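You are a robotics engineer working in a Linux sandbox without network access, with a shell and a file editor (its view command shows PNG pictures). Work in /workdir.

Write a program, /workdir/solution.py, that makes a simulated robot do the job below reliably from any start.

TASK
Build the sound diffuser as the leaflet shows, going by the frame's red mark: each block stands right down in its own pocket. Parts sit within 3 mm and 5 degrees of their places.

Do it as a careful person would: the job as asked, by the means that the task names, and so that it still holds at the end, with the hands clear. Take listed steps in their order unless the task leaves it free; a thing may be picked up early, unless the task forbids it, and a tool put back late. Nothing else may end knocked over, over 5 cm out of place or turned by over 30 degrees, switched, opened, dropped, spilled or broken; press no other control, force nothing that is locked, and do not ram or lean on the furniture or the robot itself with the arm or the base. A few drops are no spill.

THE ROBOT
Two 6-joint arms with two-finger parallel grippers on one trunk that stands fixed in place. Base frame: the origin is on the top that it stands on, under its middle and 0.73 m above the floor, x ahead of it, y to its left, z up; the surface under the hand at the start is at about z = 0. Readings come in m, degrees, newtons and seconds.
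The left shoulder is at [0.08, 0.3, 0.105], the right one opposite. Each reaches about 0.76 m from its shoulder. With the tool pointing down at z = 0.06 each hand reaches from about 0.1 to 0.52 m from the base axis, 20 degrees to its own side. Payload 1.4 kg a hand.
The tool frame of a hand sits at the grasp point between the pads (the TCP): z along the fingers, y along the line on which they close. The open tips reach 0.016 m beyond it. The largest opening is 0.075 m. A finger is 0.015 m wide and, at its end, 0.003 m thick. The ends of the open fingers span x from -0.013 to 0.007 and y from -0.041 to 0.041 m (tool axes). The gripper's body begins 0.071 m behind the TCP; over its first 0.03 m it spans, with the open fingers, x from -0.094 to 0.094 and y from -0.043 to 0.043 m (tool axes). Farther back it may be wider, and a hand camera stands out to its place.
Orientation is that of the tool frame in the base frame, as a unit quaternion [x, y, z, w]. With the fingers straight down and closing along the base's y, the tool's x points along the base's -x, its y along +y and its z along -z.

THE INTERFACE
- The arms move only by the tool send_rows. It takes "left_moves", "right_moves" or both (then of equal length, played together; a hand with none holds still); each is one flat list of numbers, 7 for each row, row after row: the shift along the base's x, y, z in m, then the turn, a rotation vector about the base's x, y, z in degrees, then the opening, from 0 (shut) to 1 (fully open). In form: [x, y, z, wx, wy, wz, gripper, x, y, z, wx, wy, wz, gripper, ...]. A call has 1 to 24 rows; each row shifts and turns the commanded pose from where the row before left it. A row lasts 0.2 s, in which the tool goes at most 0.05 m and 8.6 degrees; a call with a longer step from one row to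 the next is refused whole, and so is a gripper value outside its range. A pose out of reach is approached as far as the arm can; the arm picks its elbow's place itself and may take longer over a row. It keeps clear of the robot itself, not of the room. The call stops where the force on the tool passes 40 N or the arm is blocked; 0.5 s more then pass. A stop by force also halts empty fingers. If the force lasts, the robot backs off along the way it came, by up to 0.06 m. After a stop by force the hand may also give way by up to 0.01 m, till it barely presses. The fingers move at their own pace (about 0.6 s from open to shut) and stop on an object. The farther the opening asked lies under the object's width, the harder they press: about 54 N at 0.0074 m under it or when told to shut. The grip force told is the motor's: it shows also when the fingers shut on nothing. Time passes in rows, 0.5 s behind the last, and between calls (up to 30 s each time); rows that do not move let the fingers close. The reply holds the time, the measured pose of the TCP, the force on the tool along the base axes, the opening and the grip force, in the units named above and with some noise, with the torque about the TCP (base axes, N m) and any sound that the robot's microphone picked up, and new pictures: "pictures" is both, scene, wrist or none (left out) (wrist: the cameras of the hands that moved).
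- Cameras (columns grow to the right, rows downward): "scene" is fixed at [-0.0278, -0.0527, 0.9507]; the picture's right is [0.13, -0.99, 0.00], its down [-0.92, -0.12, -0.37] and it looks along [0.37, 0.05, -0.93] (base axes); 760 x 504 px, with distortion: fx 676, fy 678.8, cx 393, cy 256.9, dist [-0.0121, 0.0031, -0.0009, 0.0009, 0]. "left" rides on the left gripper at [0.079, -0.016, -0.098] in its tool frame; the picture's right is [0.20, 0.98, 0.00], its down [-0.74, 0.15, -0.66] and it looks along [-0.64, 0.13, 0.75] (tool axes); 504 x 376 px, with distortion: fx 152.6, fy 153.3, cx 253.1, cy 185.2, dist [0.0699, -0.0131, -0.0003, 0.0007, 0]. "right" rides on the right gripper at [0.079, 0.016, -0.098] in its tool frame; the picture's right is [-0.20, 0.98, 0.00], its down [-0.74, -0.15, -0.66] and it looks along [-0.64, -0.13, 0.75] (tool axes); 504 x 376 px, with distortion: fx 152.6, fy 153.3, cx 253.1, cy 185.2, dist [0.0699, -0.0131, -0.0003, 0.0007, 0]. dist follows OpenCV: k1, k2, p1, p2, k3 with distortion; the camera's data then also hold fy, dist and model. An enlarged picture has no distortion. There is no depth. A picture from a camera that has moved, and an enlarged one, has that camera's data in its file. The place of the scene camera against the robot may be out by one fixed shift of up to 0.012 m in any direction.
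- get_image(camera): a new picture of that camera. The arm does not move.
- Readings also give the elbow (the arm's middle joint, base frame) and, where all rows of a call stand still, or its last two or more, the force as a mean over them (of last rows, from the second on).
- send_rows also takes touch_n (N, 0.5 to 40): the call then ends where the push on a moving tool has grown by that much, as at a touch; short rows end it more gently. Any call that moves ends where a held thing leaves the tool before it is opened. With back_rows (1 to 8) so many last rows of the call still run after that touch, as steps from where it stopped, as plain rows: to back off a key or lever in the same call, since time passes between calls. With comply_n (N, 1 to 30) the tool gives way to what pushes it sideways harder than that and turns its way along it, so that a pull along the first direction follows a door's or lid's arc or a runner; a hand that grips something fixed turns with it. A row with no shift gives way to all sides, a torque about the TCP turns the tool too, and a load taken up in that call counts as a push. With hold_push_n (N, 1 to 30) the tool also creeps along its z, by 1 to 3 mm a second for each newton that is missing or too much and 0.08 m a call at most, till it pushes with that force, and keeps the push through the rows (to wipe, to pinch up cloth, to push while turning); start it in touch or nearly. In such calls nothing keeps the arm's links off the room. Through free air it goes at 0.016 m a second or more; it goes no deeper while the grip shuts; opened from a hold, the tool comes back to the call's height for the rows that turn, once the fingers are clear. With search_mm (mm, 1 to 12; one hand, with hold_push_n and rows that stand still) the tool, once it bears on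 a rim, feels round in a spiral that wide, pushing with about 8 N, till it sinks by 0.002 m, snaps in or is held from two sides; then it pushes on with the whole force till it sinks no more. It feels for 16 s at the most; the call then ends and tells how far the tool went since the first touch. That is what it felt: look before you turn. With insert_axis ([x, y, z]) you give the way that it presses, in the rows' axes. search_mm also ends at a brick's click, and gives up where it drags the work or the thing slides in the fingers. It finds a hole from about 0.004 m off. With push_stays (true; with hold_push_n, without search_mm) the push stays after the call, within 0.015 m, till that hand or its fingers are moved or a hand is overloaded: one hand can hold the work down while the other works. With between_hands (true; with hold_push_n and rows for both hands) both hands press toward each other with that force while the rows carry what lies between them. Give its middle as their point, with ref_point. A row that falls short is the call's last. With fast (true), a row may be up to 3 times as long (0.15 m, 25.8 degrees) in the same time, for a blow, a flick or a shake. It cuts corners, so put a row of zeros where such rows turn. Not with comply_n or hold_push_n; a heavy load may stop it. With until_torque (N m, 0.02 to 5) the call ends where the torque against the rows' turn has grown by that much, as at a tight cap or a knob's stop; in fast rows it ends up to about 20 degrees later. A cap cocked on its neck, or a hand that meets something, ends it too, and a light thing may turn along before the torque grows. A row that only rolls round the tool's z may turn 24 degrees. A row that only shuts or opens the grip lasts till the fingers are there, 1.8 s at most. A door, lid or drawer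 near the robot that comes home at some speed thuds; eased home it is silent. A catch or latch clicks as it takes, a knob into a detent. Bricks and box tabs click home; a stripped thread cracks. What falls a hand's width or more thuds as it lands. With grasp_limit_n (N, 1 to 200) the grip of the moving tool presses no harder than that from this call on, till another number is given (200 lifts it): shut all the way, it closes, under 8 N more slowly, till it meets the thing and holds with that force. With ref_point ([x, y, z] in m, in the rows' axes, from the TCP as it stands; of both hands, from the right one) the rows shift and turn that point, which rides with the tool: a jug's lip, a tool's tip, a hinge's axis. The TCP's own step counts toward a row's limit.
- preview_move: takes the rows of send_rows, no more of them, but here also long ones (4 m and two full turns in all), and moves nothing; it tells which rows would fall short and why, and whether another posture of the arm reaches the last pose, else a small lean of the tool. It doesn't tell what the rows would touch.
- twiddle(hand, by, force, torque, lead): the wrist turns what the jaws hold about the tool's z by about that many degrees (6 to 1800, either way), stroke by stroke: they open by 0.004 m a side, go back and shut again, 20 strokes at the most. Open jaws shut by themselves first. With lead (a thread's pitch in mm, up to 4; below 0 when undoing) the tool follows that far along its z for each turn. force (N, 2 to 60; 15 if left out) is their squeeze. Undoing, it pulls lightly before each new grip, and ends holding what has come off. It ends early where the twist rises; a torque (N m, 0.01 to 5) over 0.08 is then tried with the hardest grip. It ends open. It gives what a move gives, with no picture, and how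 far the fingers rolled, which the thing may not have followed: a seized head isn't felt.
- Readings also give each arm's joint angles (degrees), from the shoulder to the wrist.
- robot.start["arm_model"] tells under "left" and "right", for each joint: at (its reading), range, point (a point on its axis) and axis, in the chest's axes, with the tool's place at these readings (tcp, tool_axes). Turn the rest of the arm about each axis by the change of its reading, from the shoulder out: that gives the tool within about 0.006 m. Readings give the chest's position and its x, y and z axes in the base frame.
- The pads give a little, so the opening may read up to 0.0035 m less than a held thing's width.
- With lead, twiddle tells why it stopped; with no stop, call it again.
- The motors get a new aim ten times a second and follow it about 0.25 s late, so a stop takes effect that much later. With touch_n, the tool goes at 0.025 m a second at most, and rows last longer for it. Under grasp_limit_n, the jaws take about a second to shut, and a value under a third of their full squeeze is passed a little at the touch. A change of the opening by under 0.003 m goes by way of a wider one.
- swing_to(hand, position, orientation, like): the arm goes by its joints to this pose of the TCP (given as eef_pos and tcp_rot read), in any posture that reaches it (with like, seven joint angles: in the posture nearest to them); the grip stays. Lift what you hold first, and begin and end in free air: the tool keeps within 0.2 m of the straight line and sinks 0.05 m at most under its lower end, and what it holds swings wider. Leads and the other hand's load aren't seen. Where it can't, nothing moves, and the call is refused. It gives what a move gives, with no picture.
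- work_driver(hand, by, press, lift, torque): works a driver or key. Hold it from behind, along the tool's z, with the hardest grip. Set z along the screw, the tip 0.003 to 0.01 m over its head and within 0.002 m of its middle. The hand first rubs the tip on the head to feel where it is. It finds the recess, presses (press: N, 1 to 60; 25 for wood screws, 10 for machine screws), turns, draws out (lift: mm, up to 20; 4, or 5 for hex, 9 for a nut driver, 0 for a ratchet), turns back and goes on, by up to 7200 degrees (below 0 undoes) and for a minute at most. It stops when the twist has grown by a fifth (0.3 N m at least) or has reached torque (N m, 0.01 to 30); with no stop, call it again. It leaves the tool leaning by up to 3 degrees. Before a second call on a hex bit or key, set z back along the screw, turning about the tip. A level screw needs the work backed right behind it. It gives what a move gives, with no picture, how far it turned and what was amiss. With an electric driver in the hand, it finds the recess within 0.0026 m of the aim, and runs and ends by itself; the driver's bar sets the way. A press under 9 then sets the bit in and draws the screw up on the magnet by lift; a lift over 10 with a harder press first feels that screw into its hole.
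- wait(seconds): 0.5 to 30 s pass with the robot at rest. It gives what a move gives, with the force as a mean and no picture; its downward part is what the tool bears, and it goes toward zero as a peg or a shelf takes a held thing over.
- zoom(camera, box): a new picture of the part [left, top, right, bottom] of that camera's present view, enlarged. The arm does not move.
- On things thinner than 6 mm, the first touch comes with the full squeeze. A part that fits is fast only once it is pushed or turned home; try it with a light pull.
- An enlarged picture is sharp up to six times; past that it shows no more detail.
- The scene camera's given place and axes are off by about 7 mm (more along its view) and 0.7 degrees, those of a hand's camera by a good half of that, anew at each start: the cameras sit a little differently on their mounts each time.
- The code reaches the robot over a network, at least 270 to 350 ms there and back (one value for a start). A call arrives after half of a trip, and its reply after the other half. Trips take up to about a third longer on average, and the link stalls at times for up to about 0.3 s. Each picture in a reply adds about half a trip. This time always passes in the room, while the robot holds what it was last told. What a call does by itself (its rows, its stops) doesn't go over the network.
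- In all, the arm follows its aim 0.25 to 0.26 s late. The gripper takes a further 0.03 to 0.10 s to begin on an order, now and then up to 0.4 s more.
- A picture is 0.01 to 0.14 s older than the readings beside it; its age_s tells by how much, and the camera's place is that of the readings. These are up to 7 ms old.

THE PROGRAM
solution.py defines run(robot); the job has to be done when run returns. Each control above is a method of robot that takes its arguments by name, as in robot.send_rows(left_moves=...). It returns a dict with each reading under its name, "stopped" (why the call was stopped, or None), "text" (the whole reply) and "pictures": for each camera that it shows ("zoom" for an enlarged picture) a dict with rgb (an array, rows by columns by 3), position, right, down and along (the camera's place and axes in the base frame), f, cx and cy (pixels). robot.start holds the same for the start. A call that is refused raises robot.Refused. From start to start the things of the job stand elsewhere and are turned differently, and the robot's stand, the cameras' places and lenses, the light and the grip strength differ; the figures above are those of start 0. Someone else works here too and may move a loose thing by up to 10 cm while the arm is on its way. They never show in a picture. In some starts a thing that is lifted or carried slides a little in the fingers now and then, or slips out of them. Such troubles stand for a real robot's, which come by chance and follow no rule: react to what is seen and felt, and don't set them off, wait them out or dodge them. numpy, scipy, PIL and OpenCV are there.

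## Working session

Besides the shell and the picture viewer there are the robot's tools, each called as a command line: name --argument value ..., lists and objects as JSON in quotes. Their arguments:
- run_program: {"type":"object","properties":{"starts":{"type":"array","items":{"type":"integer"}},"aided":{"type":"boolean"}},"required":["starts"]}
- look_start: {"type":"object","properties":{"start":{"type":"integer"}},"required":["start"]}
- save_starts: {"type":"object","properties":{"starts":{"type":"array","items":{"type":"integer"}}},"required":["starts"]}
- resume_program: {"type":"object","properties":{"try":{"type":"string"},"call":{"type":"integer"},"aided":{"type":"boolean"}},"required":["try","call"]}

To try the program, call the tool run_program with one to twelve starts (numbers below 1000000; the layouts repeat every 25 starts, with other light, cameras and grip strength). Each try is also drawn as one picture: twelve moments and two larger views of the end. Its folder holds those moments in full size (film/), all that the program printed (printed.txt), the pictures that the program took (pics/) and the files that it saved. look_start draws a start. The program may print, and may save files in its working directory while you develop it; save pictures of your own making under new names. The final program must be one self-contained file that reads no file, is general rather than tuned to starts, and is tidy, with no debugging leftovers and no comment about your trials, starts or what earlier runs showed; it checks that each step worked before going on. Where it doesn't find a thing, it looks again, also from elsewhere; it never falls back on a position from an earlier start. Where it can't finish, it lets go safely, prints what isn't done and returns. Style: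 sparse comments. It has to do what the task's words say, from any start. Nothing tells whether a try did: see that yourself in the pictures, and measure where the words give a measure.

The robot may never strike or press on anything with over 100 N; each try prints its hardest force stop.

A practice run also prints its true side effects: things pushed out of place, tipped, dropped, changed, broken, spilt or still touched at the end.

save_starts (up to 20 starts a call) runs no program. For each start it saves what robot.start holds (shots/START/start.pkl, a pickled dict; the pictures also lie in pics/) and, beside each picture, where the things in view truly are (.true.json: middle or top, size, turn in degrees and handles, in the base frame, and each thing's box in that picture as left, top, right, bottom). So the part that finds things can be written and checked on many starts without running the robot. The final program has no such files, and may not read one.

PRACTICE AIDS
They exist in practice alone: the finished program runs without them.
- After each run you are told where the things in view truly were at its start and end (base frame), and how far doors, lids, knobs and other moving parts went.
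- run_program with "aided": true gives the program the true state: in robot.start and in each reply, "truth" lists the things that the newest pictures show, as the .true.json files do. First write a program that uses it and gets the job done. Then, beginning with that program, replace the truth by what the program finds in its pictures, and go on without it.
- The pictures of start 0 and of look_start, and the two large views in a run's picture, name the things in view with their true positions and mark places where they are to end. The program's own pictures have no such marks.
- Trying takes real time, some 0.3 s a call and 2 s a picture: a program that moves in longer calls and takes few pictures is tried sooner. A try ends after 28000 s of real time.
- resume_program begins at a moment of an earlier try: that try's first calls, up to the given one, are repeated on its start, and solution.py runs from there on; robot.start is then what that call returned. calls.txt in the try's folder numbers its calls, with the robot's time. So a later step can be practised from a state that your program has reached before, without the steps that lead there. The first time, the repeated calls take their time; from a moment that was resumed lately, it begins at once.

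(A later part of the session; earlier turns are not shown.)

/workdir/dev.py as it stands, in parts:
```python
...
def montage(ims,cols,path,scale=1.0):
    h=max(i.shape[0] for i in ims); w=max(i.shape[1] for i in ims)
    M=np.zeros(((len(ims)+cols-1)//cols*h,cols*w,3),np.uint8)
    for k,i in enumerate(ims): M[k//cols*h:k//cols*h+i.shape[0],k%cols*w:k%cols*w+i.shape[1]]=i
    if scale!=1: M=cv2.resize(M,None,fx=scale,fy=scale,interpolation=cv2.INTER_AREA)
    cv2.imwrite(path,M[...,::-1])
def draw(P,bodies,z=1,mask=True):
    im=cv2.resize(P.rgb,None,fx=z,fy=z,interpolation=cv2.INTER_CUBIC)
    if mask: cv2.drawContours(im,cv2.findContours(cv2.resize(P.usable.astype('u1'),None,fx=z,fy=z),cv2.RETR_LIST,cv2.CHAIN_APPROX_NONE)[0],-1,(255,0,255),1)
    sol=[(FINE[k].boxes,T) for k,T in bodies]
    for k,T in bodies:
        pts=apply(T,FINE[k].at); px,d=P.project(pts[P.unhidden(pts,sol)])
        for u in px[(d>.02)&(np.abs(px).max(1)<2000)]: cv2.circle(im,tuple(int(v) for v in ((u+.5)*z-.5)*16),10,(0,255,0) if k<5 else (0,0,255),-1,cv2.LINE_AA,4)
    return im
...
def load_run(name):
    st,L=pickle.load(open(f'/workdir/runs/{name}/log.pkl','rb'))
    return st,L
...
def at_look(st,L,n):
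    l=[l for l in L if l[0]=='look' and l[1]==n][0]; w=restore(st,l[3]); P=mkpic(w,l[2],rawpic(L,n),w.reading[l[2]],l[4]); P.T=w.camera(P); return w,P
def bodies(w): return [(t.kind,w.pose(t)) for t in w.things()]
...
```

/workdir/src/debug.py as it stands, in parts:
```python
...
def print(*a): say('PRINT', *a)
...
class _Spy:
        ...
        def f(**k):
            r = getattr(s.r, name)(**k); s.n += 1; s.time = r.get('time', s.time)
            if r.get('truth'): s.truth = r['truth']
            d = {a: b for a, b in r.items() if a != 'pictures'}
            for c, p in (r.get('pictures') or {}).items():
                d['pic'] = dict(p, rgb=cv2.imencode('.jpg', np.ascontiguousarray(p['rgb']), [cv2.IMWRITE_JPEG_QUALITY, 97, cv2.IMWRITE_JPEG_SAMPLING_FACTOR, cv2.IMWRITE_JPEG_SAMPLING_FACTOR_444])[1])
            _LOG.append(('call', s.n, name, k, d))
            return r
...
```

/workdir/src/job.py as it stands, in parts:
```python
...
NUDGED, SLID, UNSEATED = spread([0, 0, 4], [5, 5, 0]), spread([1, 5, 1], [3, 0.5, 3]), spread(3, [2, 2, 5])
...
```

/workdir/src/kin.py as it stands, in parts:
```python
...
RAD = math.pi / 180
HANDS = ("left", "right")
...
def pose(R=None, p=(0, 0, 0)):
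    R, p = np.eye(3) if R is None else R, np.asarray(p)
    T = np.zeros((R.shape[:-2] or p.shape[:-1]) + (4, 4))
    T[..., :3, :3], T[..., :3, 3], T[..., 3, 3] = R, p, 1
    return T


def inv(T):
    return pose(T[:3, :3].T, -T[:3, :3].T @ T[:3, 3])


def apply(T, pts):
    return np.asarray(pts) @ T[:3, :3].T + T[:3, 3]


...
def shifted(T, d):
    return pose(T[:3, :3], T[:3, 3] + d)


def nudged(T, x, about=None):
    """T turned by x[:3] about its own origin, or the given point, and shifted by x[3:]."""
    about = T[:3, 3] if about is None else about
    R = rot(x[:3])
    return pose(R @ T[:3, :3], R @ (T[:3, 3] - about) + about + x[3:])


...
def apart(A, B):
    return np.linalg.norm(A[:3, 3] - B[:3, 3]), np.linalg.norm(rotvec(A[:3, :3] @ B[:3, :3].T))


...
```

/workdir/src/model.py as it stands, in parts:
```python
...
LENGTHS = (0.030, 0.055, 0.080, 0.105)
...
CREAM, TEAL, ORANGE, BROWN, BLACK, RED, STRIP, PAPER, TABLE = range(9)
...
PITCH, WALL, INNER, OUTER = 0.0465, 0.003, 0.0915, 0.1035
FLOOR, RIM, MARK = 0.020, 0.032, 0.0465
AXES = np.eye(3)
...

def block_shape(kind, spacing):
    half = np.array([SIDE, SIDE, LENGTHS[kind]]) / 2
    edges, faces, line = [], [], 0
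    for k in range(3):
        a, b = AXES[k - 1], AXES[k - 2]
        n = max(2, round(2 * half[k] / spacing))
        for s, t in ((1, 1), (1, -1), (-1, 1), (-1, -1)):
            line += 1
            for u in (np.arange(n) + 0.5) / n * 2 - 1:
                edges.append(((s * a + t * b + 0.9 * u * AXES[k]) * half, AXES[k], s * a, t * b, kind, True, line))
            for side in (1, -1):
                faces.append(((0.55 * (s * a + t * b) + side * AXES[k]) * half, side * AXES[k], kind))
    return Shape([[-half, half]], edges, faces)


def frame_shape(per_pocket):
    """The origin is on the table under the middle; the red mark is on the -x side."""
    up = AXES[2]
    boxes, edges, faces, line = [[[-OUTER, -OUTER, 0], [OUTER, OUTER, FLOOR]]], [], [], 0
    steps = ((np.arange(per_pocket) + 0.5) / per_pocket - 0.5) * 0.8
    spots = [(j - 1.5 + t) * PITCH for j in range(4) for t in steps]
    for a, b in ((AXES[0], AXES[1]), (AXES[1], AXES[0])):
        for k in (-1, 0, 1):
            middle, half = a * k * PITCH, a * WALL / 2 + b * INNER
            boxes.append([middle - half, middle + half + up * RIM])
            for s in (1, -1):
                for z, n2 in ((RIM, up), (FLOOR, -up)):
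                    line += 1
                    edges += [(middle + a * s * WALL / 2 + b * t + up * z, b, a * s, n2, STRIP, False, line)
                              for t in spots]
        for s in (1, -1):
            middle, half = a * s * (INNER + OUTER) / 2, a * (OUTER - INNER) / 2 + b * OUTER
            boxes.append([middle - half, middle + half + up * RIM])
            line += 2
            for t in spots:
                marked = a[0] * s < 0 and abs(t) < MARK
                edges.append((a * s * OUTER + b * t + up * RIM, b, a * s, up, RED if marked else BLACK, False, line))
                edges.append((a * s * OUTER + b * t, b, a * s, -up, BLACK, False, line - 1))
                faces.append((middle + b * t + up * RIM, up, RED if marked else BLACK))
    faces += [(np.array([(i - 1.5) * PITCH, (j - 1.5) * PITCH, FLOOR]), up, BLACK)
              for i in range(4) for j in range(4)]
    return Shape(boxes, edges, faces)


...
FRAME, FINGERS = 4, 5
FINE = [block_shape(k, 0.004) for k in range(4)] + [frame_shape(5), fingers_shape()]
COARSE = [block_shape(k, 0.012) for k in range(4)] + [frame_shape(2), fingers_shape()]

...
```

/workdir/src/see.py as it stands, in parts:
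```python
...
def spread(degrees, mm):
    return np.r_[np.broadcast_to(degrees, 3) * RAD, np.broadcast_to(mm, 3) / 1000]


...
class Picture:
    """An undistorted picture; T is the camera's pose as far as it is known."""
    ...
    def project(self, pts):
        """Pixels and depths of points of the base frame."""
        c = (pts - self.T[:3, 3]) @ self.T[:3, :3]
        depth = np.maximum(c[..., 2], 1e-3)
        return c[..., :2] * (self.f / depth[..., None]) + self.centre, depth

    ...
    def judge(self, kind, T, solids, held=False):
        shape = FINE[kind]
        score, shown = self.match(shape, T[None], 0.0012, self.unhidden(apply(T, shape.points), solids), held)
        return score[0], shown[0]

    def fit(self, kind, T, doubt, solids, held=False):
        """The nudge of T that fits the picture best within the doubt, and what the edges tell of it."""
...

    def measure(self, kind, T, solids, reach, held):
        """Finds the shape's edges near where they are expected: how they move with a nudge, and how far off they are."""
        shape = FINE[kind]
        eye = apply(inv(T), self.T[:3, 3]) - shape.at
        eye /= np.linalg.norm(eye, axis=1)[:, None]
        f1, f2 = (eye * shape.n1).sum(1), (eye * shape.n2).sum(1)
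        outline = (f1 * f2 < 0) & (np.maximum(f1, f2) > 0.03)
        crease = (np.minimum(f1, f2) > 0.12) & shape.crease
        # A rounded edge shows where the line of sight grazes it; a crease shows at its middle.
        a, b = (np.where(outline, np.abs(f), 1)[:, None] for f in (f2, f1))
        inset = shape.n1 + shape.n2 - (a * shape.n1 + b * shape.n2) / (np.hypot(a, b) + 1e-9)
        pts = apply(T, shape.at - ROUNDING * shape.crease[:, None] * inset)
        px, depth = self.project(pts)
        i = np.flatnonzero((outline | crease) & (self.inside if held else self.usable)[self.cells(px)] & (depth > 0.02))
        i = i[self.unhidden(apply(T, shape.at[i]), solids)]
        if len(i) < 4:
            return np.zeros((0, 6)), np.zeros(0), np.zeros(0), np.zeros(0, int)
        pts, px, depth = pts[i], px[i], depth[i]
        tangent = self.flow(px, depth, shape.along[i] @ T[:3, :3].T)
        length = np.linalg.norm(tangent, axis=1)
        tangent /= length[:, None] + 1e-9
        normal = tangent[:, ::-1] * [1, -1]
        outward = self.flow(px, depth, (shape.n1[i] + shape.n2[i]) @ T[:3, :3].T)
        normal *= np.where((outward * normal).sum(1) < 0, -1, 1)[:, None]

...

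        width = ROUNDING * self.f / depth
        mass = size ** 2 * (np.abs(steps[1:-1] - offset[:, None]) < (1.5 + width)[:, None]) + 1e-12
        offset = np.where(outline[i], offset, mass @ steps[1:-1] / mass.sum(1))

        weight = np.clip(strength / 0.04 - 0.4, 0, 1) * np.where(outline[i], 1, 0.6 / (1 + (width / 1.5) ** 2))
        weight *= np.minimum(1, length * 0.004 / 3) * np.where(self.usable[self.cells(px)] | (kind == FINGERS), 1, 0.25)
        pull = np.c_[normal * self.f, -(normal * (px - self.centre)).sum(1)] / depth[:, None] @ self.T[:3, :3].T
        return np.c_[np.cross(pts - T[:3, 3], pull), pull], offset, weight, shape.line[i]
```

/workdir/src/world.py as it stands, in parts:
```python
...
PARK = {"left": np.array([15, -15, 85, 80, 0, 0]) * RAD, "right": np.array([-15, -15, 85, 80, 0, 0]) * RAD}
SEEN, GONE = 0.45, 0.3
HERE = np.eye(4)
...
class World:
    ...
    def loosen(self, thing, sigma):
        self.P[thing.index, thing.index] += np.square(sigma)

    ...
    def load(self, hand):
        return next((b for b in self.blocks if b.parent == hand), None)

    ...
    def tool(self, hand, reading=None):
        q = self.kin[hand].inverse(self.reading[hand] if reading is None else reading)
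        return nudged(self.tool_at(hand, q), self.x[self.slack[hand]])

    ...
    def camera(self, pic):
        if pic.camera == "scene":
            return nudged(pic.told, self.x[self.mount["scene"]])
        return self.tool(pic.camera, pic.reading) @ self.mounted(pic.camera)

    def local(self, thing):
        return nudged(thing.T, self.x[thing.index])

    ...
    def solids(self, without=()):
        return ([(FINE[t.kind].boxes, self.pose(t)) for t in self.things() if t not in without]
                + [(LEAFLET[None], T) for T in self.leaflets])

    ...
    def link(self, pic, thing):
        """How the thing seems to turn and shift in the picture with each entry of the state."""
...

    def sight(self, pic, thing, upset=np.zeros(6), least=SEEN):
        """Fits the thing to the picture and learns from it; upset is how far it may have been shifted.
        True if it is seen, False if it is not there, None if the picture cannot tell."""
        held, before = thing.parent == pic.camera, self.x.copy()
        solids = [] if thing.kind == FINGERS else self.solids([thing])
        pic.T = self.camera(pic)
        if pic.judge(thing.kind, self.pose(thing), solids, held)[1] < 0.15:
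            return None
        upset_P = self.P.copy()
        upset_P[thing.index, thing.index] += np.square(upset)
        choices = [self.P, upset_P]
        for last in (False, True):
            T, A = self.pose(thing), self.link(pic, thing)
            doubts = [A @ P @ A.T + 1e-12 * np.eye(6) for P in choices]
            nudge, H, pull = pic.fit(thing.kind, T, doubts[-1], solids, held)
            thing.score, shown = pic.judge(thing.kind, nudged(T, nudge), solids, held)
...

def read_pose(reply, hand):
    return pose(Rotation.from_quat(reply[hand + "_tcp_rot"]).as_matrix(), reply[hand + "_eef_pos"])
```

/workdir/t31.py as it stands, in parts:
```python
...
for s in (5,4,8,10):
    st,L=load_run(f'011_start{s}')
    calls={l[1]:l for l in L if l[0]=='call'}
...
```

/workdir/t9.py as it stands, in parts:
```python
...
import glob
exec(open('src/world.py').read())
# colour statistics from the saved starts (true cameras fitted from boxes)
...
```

```bash
cd /workdir && sed -n 1660,1720p runs/011_start5/log.txt | grep -v "^left_\|^right_\|see frame" | cut -c1-220; cat > t30.py <<'EOF'
exec(open('dev.py').read())
st,L=load_run('011_start5')
calls={l[1]:l for l in L if l[0]=='call'}
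ims=[]
for n in (173,175):
    w,P=at_look(st,L,n); b=w.blocks[2]
    print(w.sight(P,b,NUDGED),b.score)
    ims.append(draw(P,bodies(w),1,True))
print([l for l in calls[45][4]['text'].split('\n') if 'stopped' in l])
print([l for l in calls[714][4]['text'].split('\n') if not l.startswith('right')])
for n in range(716,722):
    if n in [l[1] for l in L if l[0]=='look']:
        w,P=at_look(st,L,n); ims.append(draw(P,bodies(w),1,False)); print(n,[t for t in calls[n][4]['truth'] if 'medium' in t['name']])
montage(ims,3,'m.png')
EOF
python3 t30.py
```

```text
      see b4 True 0.76 [0.2, 0.6, -2.9] [0.7, -0.2, 0.0]
SEATED b4 True [0.1, 0.5, -2.7] [-0.2, -0.6]
DETOUR [('b0', [115.0, -250.0, 21.0]), ('b1', [450.0, 81.0, 21.0])]
   detour None
PICK left b6 [192.0, 306.0, 28.0] lean 10 q [1.0, -33.0, 144.0, 67.0, 9.0, 78.0] cost 0.0 cpu 175
  #706 t1555 r 20    tcp [291.0, -373.0, 268.0] miss [0.2, 2.0, -1.7] F [1.0, -0.1, 1.3] gap 0.0492 
  #707 t1559 l 17    tcp [189.0, 315.0, 111.0] miss [-0.1, 0.8, -0.2] F [-1.6, 0.8, -0.2] gap 0.0551 
  #708 look l f 334 drift [0.7, 0.6, 0.1]
  #709 t1561 l 3    tcp [191.0, 311.0, 81.0] miss [0.2, -0.6, -0.7] F [0.4, 0.7, 0.1] gap 0.0551 
  #710 look l f 595 drift [0.9, 0.6, 0.1]
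  #711 t1564 l 3 {'touch_n': 12}   tcp [189.0, 310.0, 63.0] miss [-1.2, -1.3, 1.0] F [0.2, 0.3, -0.2] gap 0.0551 
  #712 t1565 l 2 {'touch_n': 12}   tcp [190.0, 311.0, 51.0] miss [-0.4, -1.1, -0.7] F [0.1, 0.4, 0.6] gap 0.0551 
  #713 t1566 l 3    tcp [190.0, 311.0, 51.0] miss [-0.4, -0.2, -0.2] F [0.3, 1.0, -0.3] gap 0.0412 
PLACE (2, 2) q [-51.0, 23.0, 87.0, 61.0, 6.0, 38.0] cost 0
  #714 t1570 l 23  stopped in row 13 (left hand): the held thing left the tool; the commanded pose is now the time: 1570.0
!! Trouble in travel stopped in row 13 (left hand): the held thing left the tool; the commanded pose is now the measured one
PRINT medium block: stopped in row 13 (left hand): the held thing left the tool; the commanded pose is now the measured one
FORGET b6 [300.0, 177.0, 146.0]
  #715 t1572 l 3    tcp [300.0, 182.0, 171.0] miss [0.2, 0.1, 0.8] F [-0.2, 0.3, -0.9] gap 0.0551 
  #716 t1574 l 8    tcp [300.0, 182.0, 230.0] miss [0.1, -0.0, -0.7] F [-0.9, -0.7, 0.0] gap 0.0551 
SEARCH [0.29961395 0.17695105 0.14642241]
  #718 t1581 l 27    tcp [375.0, 174.0, 238.0] miss [-0.8, -0.9, 0.8] F [1.7, 0.4, 2.2] gap 0.0551 
  #719 look l f 334 drift [0.5, 0.8, -0.5]
      see b4 True 0.91 [2.6, -0.8, 5.4] [-0.7, 7.9, -0.4]
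      see b7 True 0.81 [0.7, -0.4, -4.8] [-1.0, 1.8, -0.4]
  #720 t1585 l 13    tcp [258.0, 261.0, 280.0] miss [1.3, 0.0, -0.6] F [0.6, -0.5, -1.9] gap 0.0551 
  #721 look l f 580 drift [-0.7, -0.8, -0.4]
      see b4 True 0.84 [-4.8, 0.5, -4.1] [0.6, -7.9, 0.3]
FOUND 16 leaflets [[535.0, 12.0], [469.0, 538.0]]
DETOUR [('b0', [115.0, -250.0, 21.0]), ('b1', [450.0, 81.0, 21.0])]
   detour None
PICK left b6 [238.0, 271.0, 28.0] lean 10 q [-7.0, -21.0, 138.0, 54.0, -4.0, -17.0] cost 0.0 cpu 178
  #722 t1592 l 20    tcp [232.0, 270.0, 115.0] miss [-0.0, 0.4, 3.2] F [-0.7, 1.1, 0.1] gap 0.0551 
  #723 look l f 338 drift [-0.5, 0.4, -1.0]
      see b10 True 0.8 [4.4, 0.8, 0.2] [0.0, -0.1, -10.1]
  #724 t1594 l 4    tcp [235.0, 270.0, 83.0] miss [1.1, 0.1, 0.8] F [0.7, 0.1, 0.2] gap 0.0551 
  #725 look l f 578 drift [-0.5, -0.2, -0.1]
  #726 t1597 l 3 {'touch_n': 12}   tcp [234.0, 270.0, 62.0] miss [0.3, -0.6, -0.0] F [0.0, 0.3, 0.5] gap 0.0551 
  #727 t1598 l 2 {'touch_n': 12}   tcp [232.0, 270.0, 52.0] miss [-1.1, 0.0, -0.3] F [0.2, 0.9, -0.1] gap 0.0551 
  #728 t1600 l 3    tcp [232.0, 270.0, 52.0] miss [0.0, 0.0, 0.0] F [0.4, 0.6, -0.5] gap 0.0412 
PLACE (2, 2) q [-49.0, 23.0, 87.0, 63.0, -8.0, -50.0] cost 0
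  #729 t1604 l 21    tcp [297.0, 5.0, 104.0] miss [-0.9, 1.2, -3.8] F [0.2, -1.7, 0.7] gap 0.0412 foot [-1.38, 1.71, 31.41] tilt [0.3, -0.5] yaw 0.2
  #730 look l f 331 drift [-0.4, 0.1, -0.1]
      see b6 True 0.86 [0.6, -0.3, -0.0] [0.0, 0.1, 0.2]
True 0.8993961905889601
None 0.0
["stopped in row 2 (right hand): the force on the tool changed by as much as was asked; the commanded pose now lies on the row's line, as far along as the tool got"]
['time: 1570.0', 'left_eef_pos: [0.2966, 0.1896, 0.17]', 'left_tcp_rot: [0.663, 0.745, -0.054, 0.054]', 'left_ft_force: [0.9, -0.7, 1.2]', 'left_ft_torque: [-0.01, 0.04, 0.03]', 'left_finger_gap: 0.0301', 'left_gripper_force: 0.1', 'left_joint angles: [28.0, -0.4, 0.0, 93.7, 82.0, 82.5, -55.0]', 'left_elbow: [0.076, 0.291, 0.3689]', "left joints allow a turn about the tool's z of: [60.0, -190.0]", 'chest position: [0.0001, -0.0001, 0.1051]', 'chest axes: [[1.0, -0.0001, 0.0], [0.0001, 1.0, 0.0], [0.0, 0.0, 1.0]]', 'heard: thud', 'stopped in row 13 (left hand): the held thing left the tool; the commanded pose is now the measured one']
719 [{'name': 'medium block', 'centre': [0.253, 0.104, 0.046], 'size': [0.042, 0.042, 0.055], 'yaw': 1.0, 'tilt': 0, 'foot_top_z': [0.018, 0.073]}, {'name': 'medium block', 'centre': [0.347, 0.058, 0.046], 'size': [0.042, 0.042, 0.055], 'yaw': -88.0, 'tilt': 0, 'foot_top_z': [0.018, 0.073]}, {'name': 'medium block', 'centre': [0.232, 0.279, 0.028], 'size': [0.042, 0.042, 0.055], 'yaw': -170.0, 'tilt': 0, 'foot_top_z': [0.0, 0.055]}, {'name': 'medium block', 'centre': [0.396, -0.034, 0.046], 'size': [0.042, 0.042, 0.055], 'yaw': -88.0, 'tilt': 0, 'foot_top_z': [0.018, 0.073]}]
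721 [{'name': 'medium block', 'centre': [0.253, 0.104, 0.046], 'size': [0.042, 0.042, 0.055], 'yaw': 1.0, 'tilt': 0, 'foot_top_z': [0.018, 0.073]}, {'name': 'medium block', 'centre': [0.347, 0.058, 0.046], 'size': [0.042, 0.042, 0.055], 'yaw': -88.0, 'tilt': 0, 'foot_top_z': [0.018, 0.073]}, {'name': 'medium block', 'centre': [0.232, 0.279, 0.028], 'size': [0.042, 0.042, 0.055], 'yaw': -170.0, 'tilt': 0, 'foot_top_z': [0.0, 0.055]}, {'name': 'medium block', 'centre': [0.396, -0.034, 0.046], 'size': [0.042, 0.042, 0.055], 'yaw': -88.0, 'tilt': 0, 'foot_top_z': [0.018, 0.073]}]
```

View /workdir/m.png

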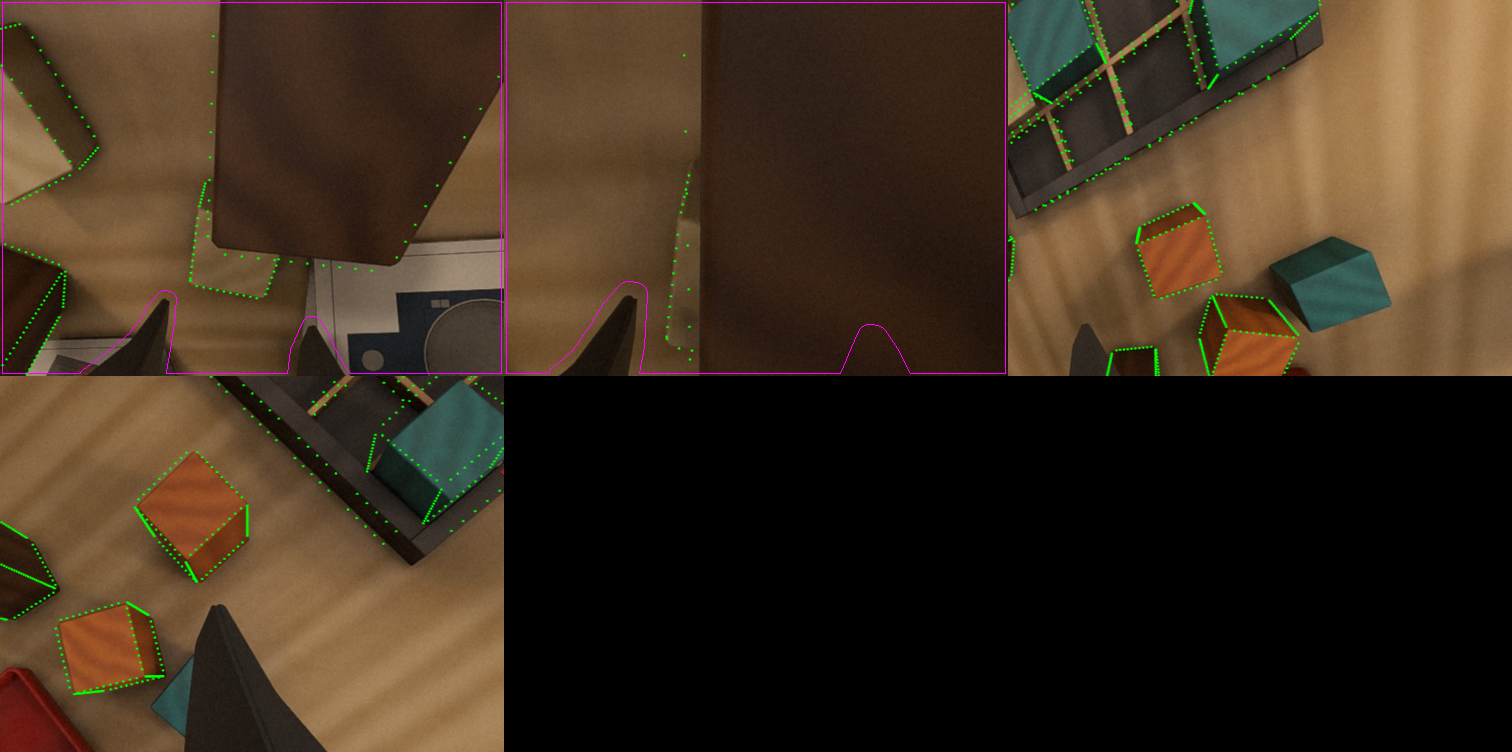

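```bash
cd /workdir && python3 - <<'EOF'
import re
s=open('src/model.py').read()
s=s.replace("FLOOR, RIM, MARK = 0.020, 0.032, 0.0465","FLOOR, STRIP_TOP, RIM, MARK = 0.018, 0.030, 0.032, 0.0465")
s=s.replace("boxes.append([middle - half, middle + half + up * RIM])\n            for s in (1, -1):\n                for z, n2 in ((RIM, up), (FLOOR, -up)):","boxes.append([middle - half, middle + half + up * STRIP_TOP])\n            for s in (1, -1):\n                for z, n2 in ((STRIP_TOP, up), (FLOOR, -up)):")
open('src/model.py','w').write(s)
EOF
cat > t32.py <<'EOF'
exec(open('dev.py').read())
# shape residuals of the frame: free pose for each picture, shared shape parameters
sh=FINE[FRAME]
strip=sh.colour==STRIP; top=sh.at[:,2]>.025
G={'strip top z':(strip&top)[:,None]*AXES[2],'floor z':(strip&~top)[:,None]*AXES[2],'strip half width':strip[:,None]*sh.n1,
   'outer top out':((sh.colour==BLACK)&top)[:,None]*sh.n1,'mark out':(sh.colour==RED)[:,None]*sh.n1,'mark z':(sh.colour==RED)[:,None]*AXES[2],'foot out':(~strip&~top)[:,None]*sh.n1,'foot z':(~strip&~top)[:,None]*AXES[2],
   'outer top z':((sh.colour==BLACK)&top)[:,None]*AXES[2]}
import types
src=open('src/see.py').read()
m=src[src.index('    def measure'):].replace("offset, weight, shape.line[i]","offset, weight, shape.line[i], i, pull").replace("return np.zeros((0, 6)), np.zeros(0), np.zeros(0), np.zeros(0, int)","return None")
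ns={}; exec('class M:\n'+m,globals(),ns); Picture.measure2=ns['M'].measure
keys=[k for k in G if k!='strip top z']
H=np.zeros((len(keys),)*2); g=np.zeros(len(keys)); cnt=0
for s in (5,8,10):
    st,L=load_run(f'011_start{s}')
    for l in [l for l in L if l[0]=='look'][:110]:
        w,P=at_look(st,L,l[1])
        if not w.frame.known or len(w.leaflets)==0: continue
        T=w.pose(w.frame); sol=w.solids([w.frame])
        if P.judge(FRAME,T,sol)[1]<.35: continue
        x,_,_=P.fit(FRAME,T,np.diag(spread(1,3)**2),sol); T=nudged(T,x)
        if P.judge(FRAME,T,sol)[0]<.6: continue
        r=P.measure2(FRAME,T,sol+[(sh.boxes,T)],2.5,False)
        if r is None: continue
        rows,off,wt,line,i,pull=r
        B=np.array([((G[k][i]@T[:3,:3].T)*pull).sum(1) for k in keys]).T
        wt=wt/(1+(off/1.2)**2)**1.5
        A=np.c_[rows,B]; N=A.T*wt@A; b=A.T@(wt*off)
        Ni=np.linalg.inv(N[:6,:6]+np.eye(6)*1e-3)
        H+=N[6:,6:]-N[6:,:6]@Ni@N[:6,6:]; g+=b[6:]-N[6:,:6]@Ni@b[:6]; cnt+=1
    C=np.linalg.inv(H+np.eye(len(keys))*1e3); print(s,cnt,{k:(round(v*1000,2),round(e*1000,2)) for k,v,e in zip(keys,C@g,np.sqrt(np.diag(C)))})
EOF
python3 t32.py
```

```text
5 47 {'floor z': (np.float64(-1.16), np.float64(0.09)), 'strip half width': (np.float64(-0.07), np.float64(0.02)), 'outer top out': (np.float64(0.02), np.float64(0.07)), 'mark out': (np.float64(0.16), np.float64(0.13)), 'mark z': (np.float64(-1.56), np.float64(0.38)), 'foot out': (np.float64(-0.21), np.float64(0.15)), 'foot z': (np.float64(-2.11), np.float64(0.81)), 'outer top z': (np.float64(-1.66), np.float64(0.14))}
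8 91 {'floor z': (np.float64(-1.18), np.float64(0.07)), 'strip half width': (np.float64(-0.09), np.float64(0.01)), 'outer top out': (np.float64(-0.09), np.float64(0.05)), 'mark out': (np.float64(0.2), np.float64(0.09)), 'mark z': (np.float64(-1.91), np.float64(0.3)), 'foot out': (np.float64(-0.2), np.float64(0.1)), 'foot z': (np.float64(-1.15), np.float64(0.47)), 'outer top z': (np.float64(-1.62), np.float64(0.11))}
10 163 {'floor z': (np.float64(-0.96), np.float64(0.05)), 'strip half width': (np.float64(-0.04), np.float64(0.01)), 'outer top out': (np.float64(-0.11), np.float64(0.04)), 'mark out': (np.float64(0.17), np.float64(0.08)), 'mark z': (np.float64(-1.68), np.float64(0.25)), 'foot out': (np.float64(-0.23), np.float64(0.07)), 'foot z': (np.float64(-0.94), np.float64(0.32)), 'outer top z': (np.float64(-1.46), np.float64(0.08))}
```

```bash
cd /workdir && python3 - <<'EOF'
s=open('src/model.py').read()
s=s.replace("0.018, 0.030, 0.032, 0.0465","0.018, 0.0315, 0.032, 0.0465")
s=s.replace('''def block_shape(kind, spacing):''','''def block_shape(kind, spacing, spots):''')
s=s.replace('''            for side in (1, -1):
                faces.append(((0.55 * (s * a + t * b) + side * AXES[k]) * half, side * AXES[k], kind))
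''','''        faces += [((s * a + t * b + side * AXES[k]) * half, side * AXES[k], kind)
                  for s in spots for t in spots for side in (1, -1)]
''')
s=s.replace("block_shape(k, 0.004)","block_shape(k, 0.004, (-0.8, -0.3, 0.3, 0.8))").replace("block_shape(k, 0.012)","block_shape(k, 0.012, (-0.55, 0.55))")
open('src/model.py','w').write(s)
s=open('src/world.py').read()
a=s.index("    def sight(self"); b=s.index("def read_pose")
s=s[:a]+'''    def trial(self, pic, thing, P, solids):
        """The score, the share in view, and the state and its doubt after a fit that starts from the doubt P."""
        held, before = thing.parent == pic.camera, self.x.copy()
        for _ in range(2):
            T, A = self.pose(thing), self.link(pic, thing)
            doubt = A @ P @ A.T + 1e-12 * np.eye(6)
            nudge, H, pull = pic.fit(thing.kind, T, doubt, solids, held)
            score, shown = pic.judge(thing.kind, nudged(T, nudge), solids, held)
            gain = P @ A.T @ np.linalg.inv(np.eye(6) + H @ doubt)
            self.x = self.x + gain @ pull
            pic.T = self.camera(pic)
            if score < GONE or np.abs(nudge / spread(1, 5)).max() < 1:
                break
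        x, self.x, P = self.x, before, P - gain @ H @ A @ P
        pic.T = self.camera(pic)
        return score, shown, x, (P + P.T) / 2

    def sight(self, pic, thing, upsets=(), least=SEEN):
        """Fits the thing to the picture and learns from it; upsets tell how far it may have been shifted.
        True if it is seen, False if it is not there, None if the picture cannot tell."""
        solids = [] if thing.kind == FINGERS else self.solids([thing])
        pic.T = self.camera(pic)
        if pic.judge(thing.kind, self.pose(thing), solids, thing.parent == pic.camera)[1] < 0.15:
            return None
        best = self.trial(pic, thing, self.P, solids)
        for upset in upsets:
            if best[0] < SURE:
                P = self.P.copy()
                P[thing.index, thing.index] += np.square(upset)
                other = self.trial(pic, thing, P, solids)
                if other[0] > max(best[0] + MARGIN, least + MARGIN) and other[1] > 0.25:
                    best = other
        thing.score, shown, x, P = best
        if thing.score < least or shown < 0.15:
            return False if thing.score < GONE and shown > 0.6 else None
        self.x, self.P = x, P
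        pic.T = self.camera(pic)
        return True


'''+s[b:]
s=s.replace("SEEN, GONE = 0.45, 0.3","SURE, SEEN, GONE, MARGIN = 0.8, 0.45, 0.3, 0.08")
open('src/world.py','w').write(s)
EOF
cat > t33.py <<'EOF'
exec(open('dev.py').read())
# held blocks: first sighting after each pick; plain score, upset score, and recovery of made-up slides
SLID=spread([1,5,1],[3,.5,3])
rng=np.random.default_rng(1)
for s in (4,5,8,10):
    st,L=load_run(f'011_start{s}'); fresh=False
    for l in L:
        if l[0]=='pick': fresh=True
        if l[0]=='look' and fresh:
            w,P=at_look(st,L,l[1]); b=w.load(l[2])
            if not b: continue
            fresh=False
            if b.kind==0 and l[1]>130: continue
            sol=w.solids([b]); T0=w.local(b); x0,P0=w.x.copy(),w.P.copy()
            out=[]
            for k in (0,1,4):
                Q=w.P.copy(); Q[b.index,b.index]+=(k*SLID)**2
                sc,sh,x,_=w.trial(P,b,Q,sol); d=x[b.index]-w.x[b.index]; out.append(f'{sc:.2f} [{d[3]*1000:.1f} {d[5]*1000:.1f} {d[1]/RAD:.1f}]')
            w.sight(P,b); T1=w.local(b); x1,P1=w.x.copy(),w.P.copy(); errs=[]
            for amp in (.3,.6,1,2,3):
                w.x,w.P=x1.copy(),P1.copy(); w.x[b.index]+=amp*spread([0,4,0],[3,0,3])*rng.choice([-1,1],6)*rng.uniform(.5,1,6); w.loosen(b,.25*SLID)
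                r=w.sight(P,b,[SLID,4*SLID]); T=w.local(b); f=[apply(S,[0,0,-np.sign((w.tool(l[2])@S)[2,2])*LENGTHS[b.kind]/2]) for S in (T,T1)]
                errs.append(f'{np.linalg.norm(f[0]-f[1])*1000:.1f}/{apart(T,T1)[1]/RAD:.1f}'+('' if r else '?'))
            print(s,l[1],b.kind,*out,'|',*errs)
EOF
python3 t33.py
```

```text
4 45 0 0.84 [-1.7 -0.0 -0.3] 0.84 [-1.7 -0.0 -0.2] 0.84 [-1.8 0.0 -0.2] | 0.2/0.2 0.2/0.4 0.4/0.4 5.7/4.3 0.1/0.2
4 67 0 0.89 [0.2 0.4 -0.3] 0.88 [0.3 0.4 -0.3] 0.89 [0.1 0.6 -0.3] | 0.1/0.2 0.2/0.1 0.1/0.2 0.2/0.1 0.2/0.1
4 95 0 0.70 [-1.8 -1.6 -0.7] 0.50 [7.3 1.0 -7.8] 0.51 [-2.1 34.1 40.5] | 0.1/0.3 0.1/0.1 0.2/0.6 1.1/3.4 1.2/3.5
4 113 0 0.66 [0.4 -0.0 -0.4] 0.66 [0.4 -0.0 -0.2] 0.29 [11.3 34.0 -35.9] | 0.1/0.1 0.1/0.1 0.8/2.5 0.8/3.7 0.0/0.1
4 131 3 0.61 [-2.9 -1.1 4.3] 0.61 [-2.6 -13.4 8.4] 0.64 [-16.9 -53.3 10.9] | 0.1/0.5 0.4/0.2 2.3/1.4 12.4/5.4 10.0/5.7
5 38 0 0.88 [-2.0 -0.6 -0.8] 0.88 [-2.1 -0.5 -0.8] 0.88 [-1.5 -1.3 -0.2] | 0.1/0.1 0.0/0.1 0.3/1.7 0.8/1.1 1.2/1.5
5 83 0 0.90 [-1.9 -0.9 -0.6] 0.89 [-1.9 -0.9 -0.7] 0.90 [-1.9 -0.9 -0.8] | 0.1/0.2 0.2/0.2 0.1/0.1 0.2/0.3 0.2/0.3
5 653 1 0.91 [-2.5 0.2 -0.1] 0.91 [-2.5 0.3 -0.1] 0.91 [-2.5 0.3 -0.1] | 0.1/0.1 0.1/0.1 0.1/0.2 0.1/0.2 0.1/0.2
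5 673 1 0.92 [-1.4 0.5 -0.0] 0.92 [-1.5 0.5 0.0] 0.92 [-1.5 0.6 0.0] | 0.2/0.2 0.1/0.2 0.1/0.2 0.2/0.3 0.2/0.3
5 694 1 0.87 [-0.6 0.5 0.3] 0.88 [-0.6 0.6 0.3] 0.46 [4.3 17.3 -51.3] | 0.1/0.1 0.1/0.2 0.3/0.3 1.2/3.2 0.1/0.2
5 730 1 0.87 [-0.6 0.1 0.1] 0.87 [-0.6 0.1 0.1] 0.87 [-0.6 0.1 0.1] | 0.1/0.2 0.1/0.2 0.0/0.1 0.0/0.0 0.0/0.0
8 40 0 0.83 [0.1 -0.9 -0.0] 0.83 [0.1 -1.0 -0.0] 0.27 [5.4 -7.9 -25.2] | 0.1/0.1 0.0/0.0 0.6/2.6 2.6/5.6 0.0/0.0
8 108 0 0.90 [0.2 1.0 -1.1] 0.90 [0.2 1.1 -0.7] 0.90 [0.1 1.5 -0.3] | 0.2/0.3 0.5/1.4 0.1/0.1 1.4/1.5 0.1/0.1
8 531 2 0.79 [0.3 0.5 0.2] 0.79 [0.2 0.6 0.2] 0.57 [-16.6 29.1 43.3] | 0.1/0.1 0.0/0.1 0.0/0.0 0.0/0.0 12.4/9.8
8 624 1 0.89 [1.5 0.9 0.1] 0.89 [1.5 1.0 0.1] 0.80 [-1.4 1.1 16.6] | 0.1/0.2 0.0/0.0 0.0/0.0 0.0/0.1 3.7/1.4
8 642 1 0.95 [1.3 0.4 0.4] 0.94 [1.3 0.3 0.5] 0.95 [1.3 0.3 0.4] | 0.0/0.0 0.0/0.0 0.7/1.7 0.0/0.1 0.0/0.0
8 686 1 0.88 [0.4 0.4 -0.0] 0.88 [0.4 0.5 0.0] 0.88 [0.5 0.4 -0.1] | 0.0/0.1 0.0/0.0 0.1/0.1 0.0/0.1 0.0/0.1
8 711 1 0.89 [0.5 -0.3 -0.6] 0.89 [0.5 -0.3 -0.6] 0.89 [0.4 -0.3 -0.5] | 0.0/0.3 0.0/0.1 0.2/0.1 3.2/6.6 0.0/0.1
8 732 1 0.87 [-1.1 0.6 -0.1] 0.87 [-1.1 0.6 -0.1] 0.80 [-3.5 0.5 16.0] | 0.1/0.1 0.1/0.1 0.1/0.3 0.1/0.1 0.1/0.1
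8 762 1 0.89 [-0.7 1.1 0.3] 0.89 [-0.7 1.2 0.3] 0.89 [-0.8 1.2 0.3] | 0.1/0.1 0.1/0.1 0.1/0.3 0.1/0.1 0.0/0.1
8 786 1 0.89 [-1.1 0.7 0.5] 0.89 [-1.2 0.7 0.8] 0.89 [-1.2 0.7 0.8] | 0.1/0.2 0.2/0.5 0.2/0.5 0.2/0.6 2.2/10.2
8 808 1 0.90 [-0.4 1.2 0.4] 0.90 [-0.5 1.4 0.4] 0.90 [-0.4 1.3 0.4] | 0.2/0.1 0.2/0.1 1.2/4.3 1.2/5.3 0.0/0.1
8 833 1 0.87 [0.1 1.0 0.6] 0.87 [0.1 1.0 0.6] 0.87 [0.0 1.0 0.6] | 0.2/0.2 0.0/0.1 0.3/0.2 0.0/0.0 0.1/0.3
8 852 1 0.75 [1.0 13.4 -5.8] 0.83 [2.3 12.5 -10.2] 0.83 [2.3 12.6 -10.1] | 14.8/9.2 14.6/10.4 14.6/10.5 14.7/10.2 16.7/16.7
8 868 1 0.89 [-0.2 1.2 0.2] 0.89 [-0.1 1.2 0.2] 0.90 [-0.1 1.2 0.2] | 0.1/0.1 0.1/0.1 0.1/0.1 0.1/0.1 0.1/0.1
8 895 1 0.90 [0.8 -0.8 0.7] 0.90 [0.8 -0.9 0.6] 0.90 [0.9 -1.0 0.7] | 0.2/0.1 0.1/0.1 0.2/0.1 0.1/0.1 0.0/0.1
8 924 1 0.47 [6.2 -1.1 -1.8] 0.65 [-0.0 10.4 -10.5] 0.65 [-0.6 11.6 -12.9] | 6.8/10.4 4.3/8.9 1.2/11.8 6.2/16.0 6.9/11.9
10 47 0 0.81 [0.7 -0.2 -0.5] 0.81 [0.8 -0.2 -0.5] 0.81 [0.8 -0.2 -0.6] | 0.4/0.2 0.5/2.4 0.4/0.2 1.1/1.3 1.1/1.1
10 79 0 0.86 [-1.2 1.1 0.1] 0.86 [-1.3 1.2 0.2] 0.86 [-1.3 1.3 0.1] | 0.2/0.2 0.1/0.1 0.1/0.1 0.1/0.1 0.1/0.1
10 413 1 0.90 [-0.9 0.4 0.2] 0.90 [-0.9 0.4 0.3] 0.90 [-0.9 0.3 0.2] | 0.1/0.1 0.1/0.1 0.1/0.1 1.8/6.2 0.1/0.1
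10 454 1 0.93 [-0.6 0.4 -0.2] 0.93 [-0.6 0.4 -0.2] 0.93 [-0.6 0.4 -0.2] | 0.1/0.1 0.1/0.1 0.1/0.2 0.1/0.2 0.1/0.1
10 495 1 0.86 [-0.9 0.3 -0.0] 0.86 [-0.9 0.3 -0.0] 0.86 [-1.2 0.7 0.3] | 0.2/0.1 0.1/0.1 0.1/0.1 1.4/6.7 0.1/0.1
10 532 1 0.89 [-0.8 -0.4 0.3] 0.89 [-0.8 -0.4 0.3] 0.89 [-0.9 -0.4 0.3] | 0.1/0.1 0.0/0.0 0.1/0.0 0.0/0.0 0.0/0.0
10 554 1 0.88 [-0.7 0.2 0.5] 0.88 [-0.7 0.2 0.5] 0.88 [-0.7 0.2 0.6] | 0.1/0.2 0.0/0.1 0.1/0.0 2.0/6.1 0.1/0.1
10 585 1 0.90 [-1.5 0.1 -0.0] 0.90 [-1.6 0.2 0.0] 0.90 [-1.6 0.2 -0.1] | 0.1/0.2 0.1/0.2 0.0/0.1 0.1/0.2 0.1/0.2
10 614 1 0.92 [-0.8 1.1 0.9] 0.92 [-0.8 1.2 1.2] 0.92 [-0.7 1.1 0.9] | 0.2/0.6 0.1/0.4 1.2/2.2 0.1/0.2 6.8/2.8
10 651 1 0.90 [-0.6 0.8 0.2] 0.90 [-0.6 0.8 0.2] 0.90 [-0.6 0.8 0.2] | 0.0/0.0 0.0/0.1 0.0/0.1 0.1/0.1 0.0/0.0
10 680 1 0.91 [-1.4 1.3 0.2] 0.91 [-1.4 1.3 0.2] 0.91 [-1.5 1.4 0.4] | 0.3/0.1 0.1/0.4 1.1/1.7 2.6/5.5 6.8/0.6
10 727 1 0.87 [-1.1 0.8 1.0] 0.88 [-1.2 0.9 1.1] 0.83 [-2.7 0.5 13.1] | 0.3/0.2 0.4/0.7 1.5/3.6 1.4/8.1 0.4/0.4
10 756 1 0.90 [-0.7 0.8 0.3] 0.90 [-0.7 0.8 0.3] 0.90 [-0.7 0.8 0.3] | 0.0/0.0 0.0/0.0 0.1/0.1 0.1/0.1 0.1/0.0
10 777 1 0.52 [-2.2 -1.8 -0.0] 0.61 [5.6 8.7 -1.1] 0.48 [4.9 2.5 -15.4] | 3.5/2.3 3.5/2.4 11.9/9.9 6.1/14.8 10.6/2.4
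10 794 1 0.74 [-1.8 4.6 -6.2] 0.78 [-1.7 5.7 -8.2] 0.84 [-1.9 5.7 -8.4] | 0.5/0.7 1.0/1.6 2.3/2.7 7.0/6.4 1.2/2.1
10 810 1 0.73 [-1.1 4.5 -6.4] 0.73 [-1.6 5.2 -5.5] 0.84 [-1.9 8.4 -8.5] | 2.5/1.3 0.1/0.3 2.3/5.1 3.1/2.7 1.5/2.7
10 826 2 0.84 [-1.4 -0.5 -0.3] 0.85 [-1.7 -0.1 0.1] 0.69 [-3.0 -12.3 14.2] | 0.1/0.1 1.0/1.4 0.1/0.1 0.1/0.1 0.5/0.3
10 845 2 0.90 [-0.1 -0.5 0.0] 0.90 [-0.1 -0.6 -0.1] 0.90 [-0.1 -0.5 0.0] | 0.1/0.1 0.1/0.1 0.1/0.1 2.3/1.9 0.2/0.1
10 889 2 0.81 [-0.9 0.8 -0.3] 0.81 [-1.1 0.9 -0.3] 0.36 [-13.7 18.9 -60.8] | 0.1/0.1 0.2/0.1 1.6/3.6 6.7/5.3 9.3/5.8
10 929 2 0.90 [-0.1 -0.6 0.2] 0.90 [-0.1 -0.6 0.2] 0.90 [-0.1 -0.6 0.3] | 0.1/0.1 0.1/0.1 1.0/2.1 0.1/0.2 0.1/0.2
10 949 2 0.55 [1.0 1.7 2.5] 0.60 [-1.3 -15.3 4.8] 0.64 [-11.2 -37.3 16.2] | 0.3/0.3 2.6/2.0 2.4/2.0 16.8/2.1 29.4/39.8
10 969 2 0.54 [-0.5 0.9 -1.5] 0.46 [6.3 2.0 -23.7] 0.22 [-13.4 -28.2 49.6] | 0.4/0.4 1.9/2.1 2.4/0.7 8.4/6.0 14.4/9.1?
```

```bash
cd /workdir && cat > t30.py <<'EOF'
exec(open('dev.py').read())
ims=[]
for s,n in ((4,131),(10,949),(10,969),(4,95),(8,924),(10,777)):
    st,L=load_run(f'011_start{s}')
    w,P=at_look(st,L,n); b=[b for b in w.blocks if b.parent in HANDS][0]
    T0=w.pose(b); w.sight(P,b); T=w.pose(b)
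    P.rgb=(255*(P.rgb/255)**.6).astype('u1')
    im=draw(P,[(b.kind,T)],2,False)
    c=P.project(T[:3,3])[0]*2; x0=int(np.clip(c[0]-220,0,1008-440))
    ims.append(im[:,x0:x0+440][-620:])
montage(ims,3,'m.png')
EOF
python3 t30.py
```

```text
(no output)
```

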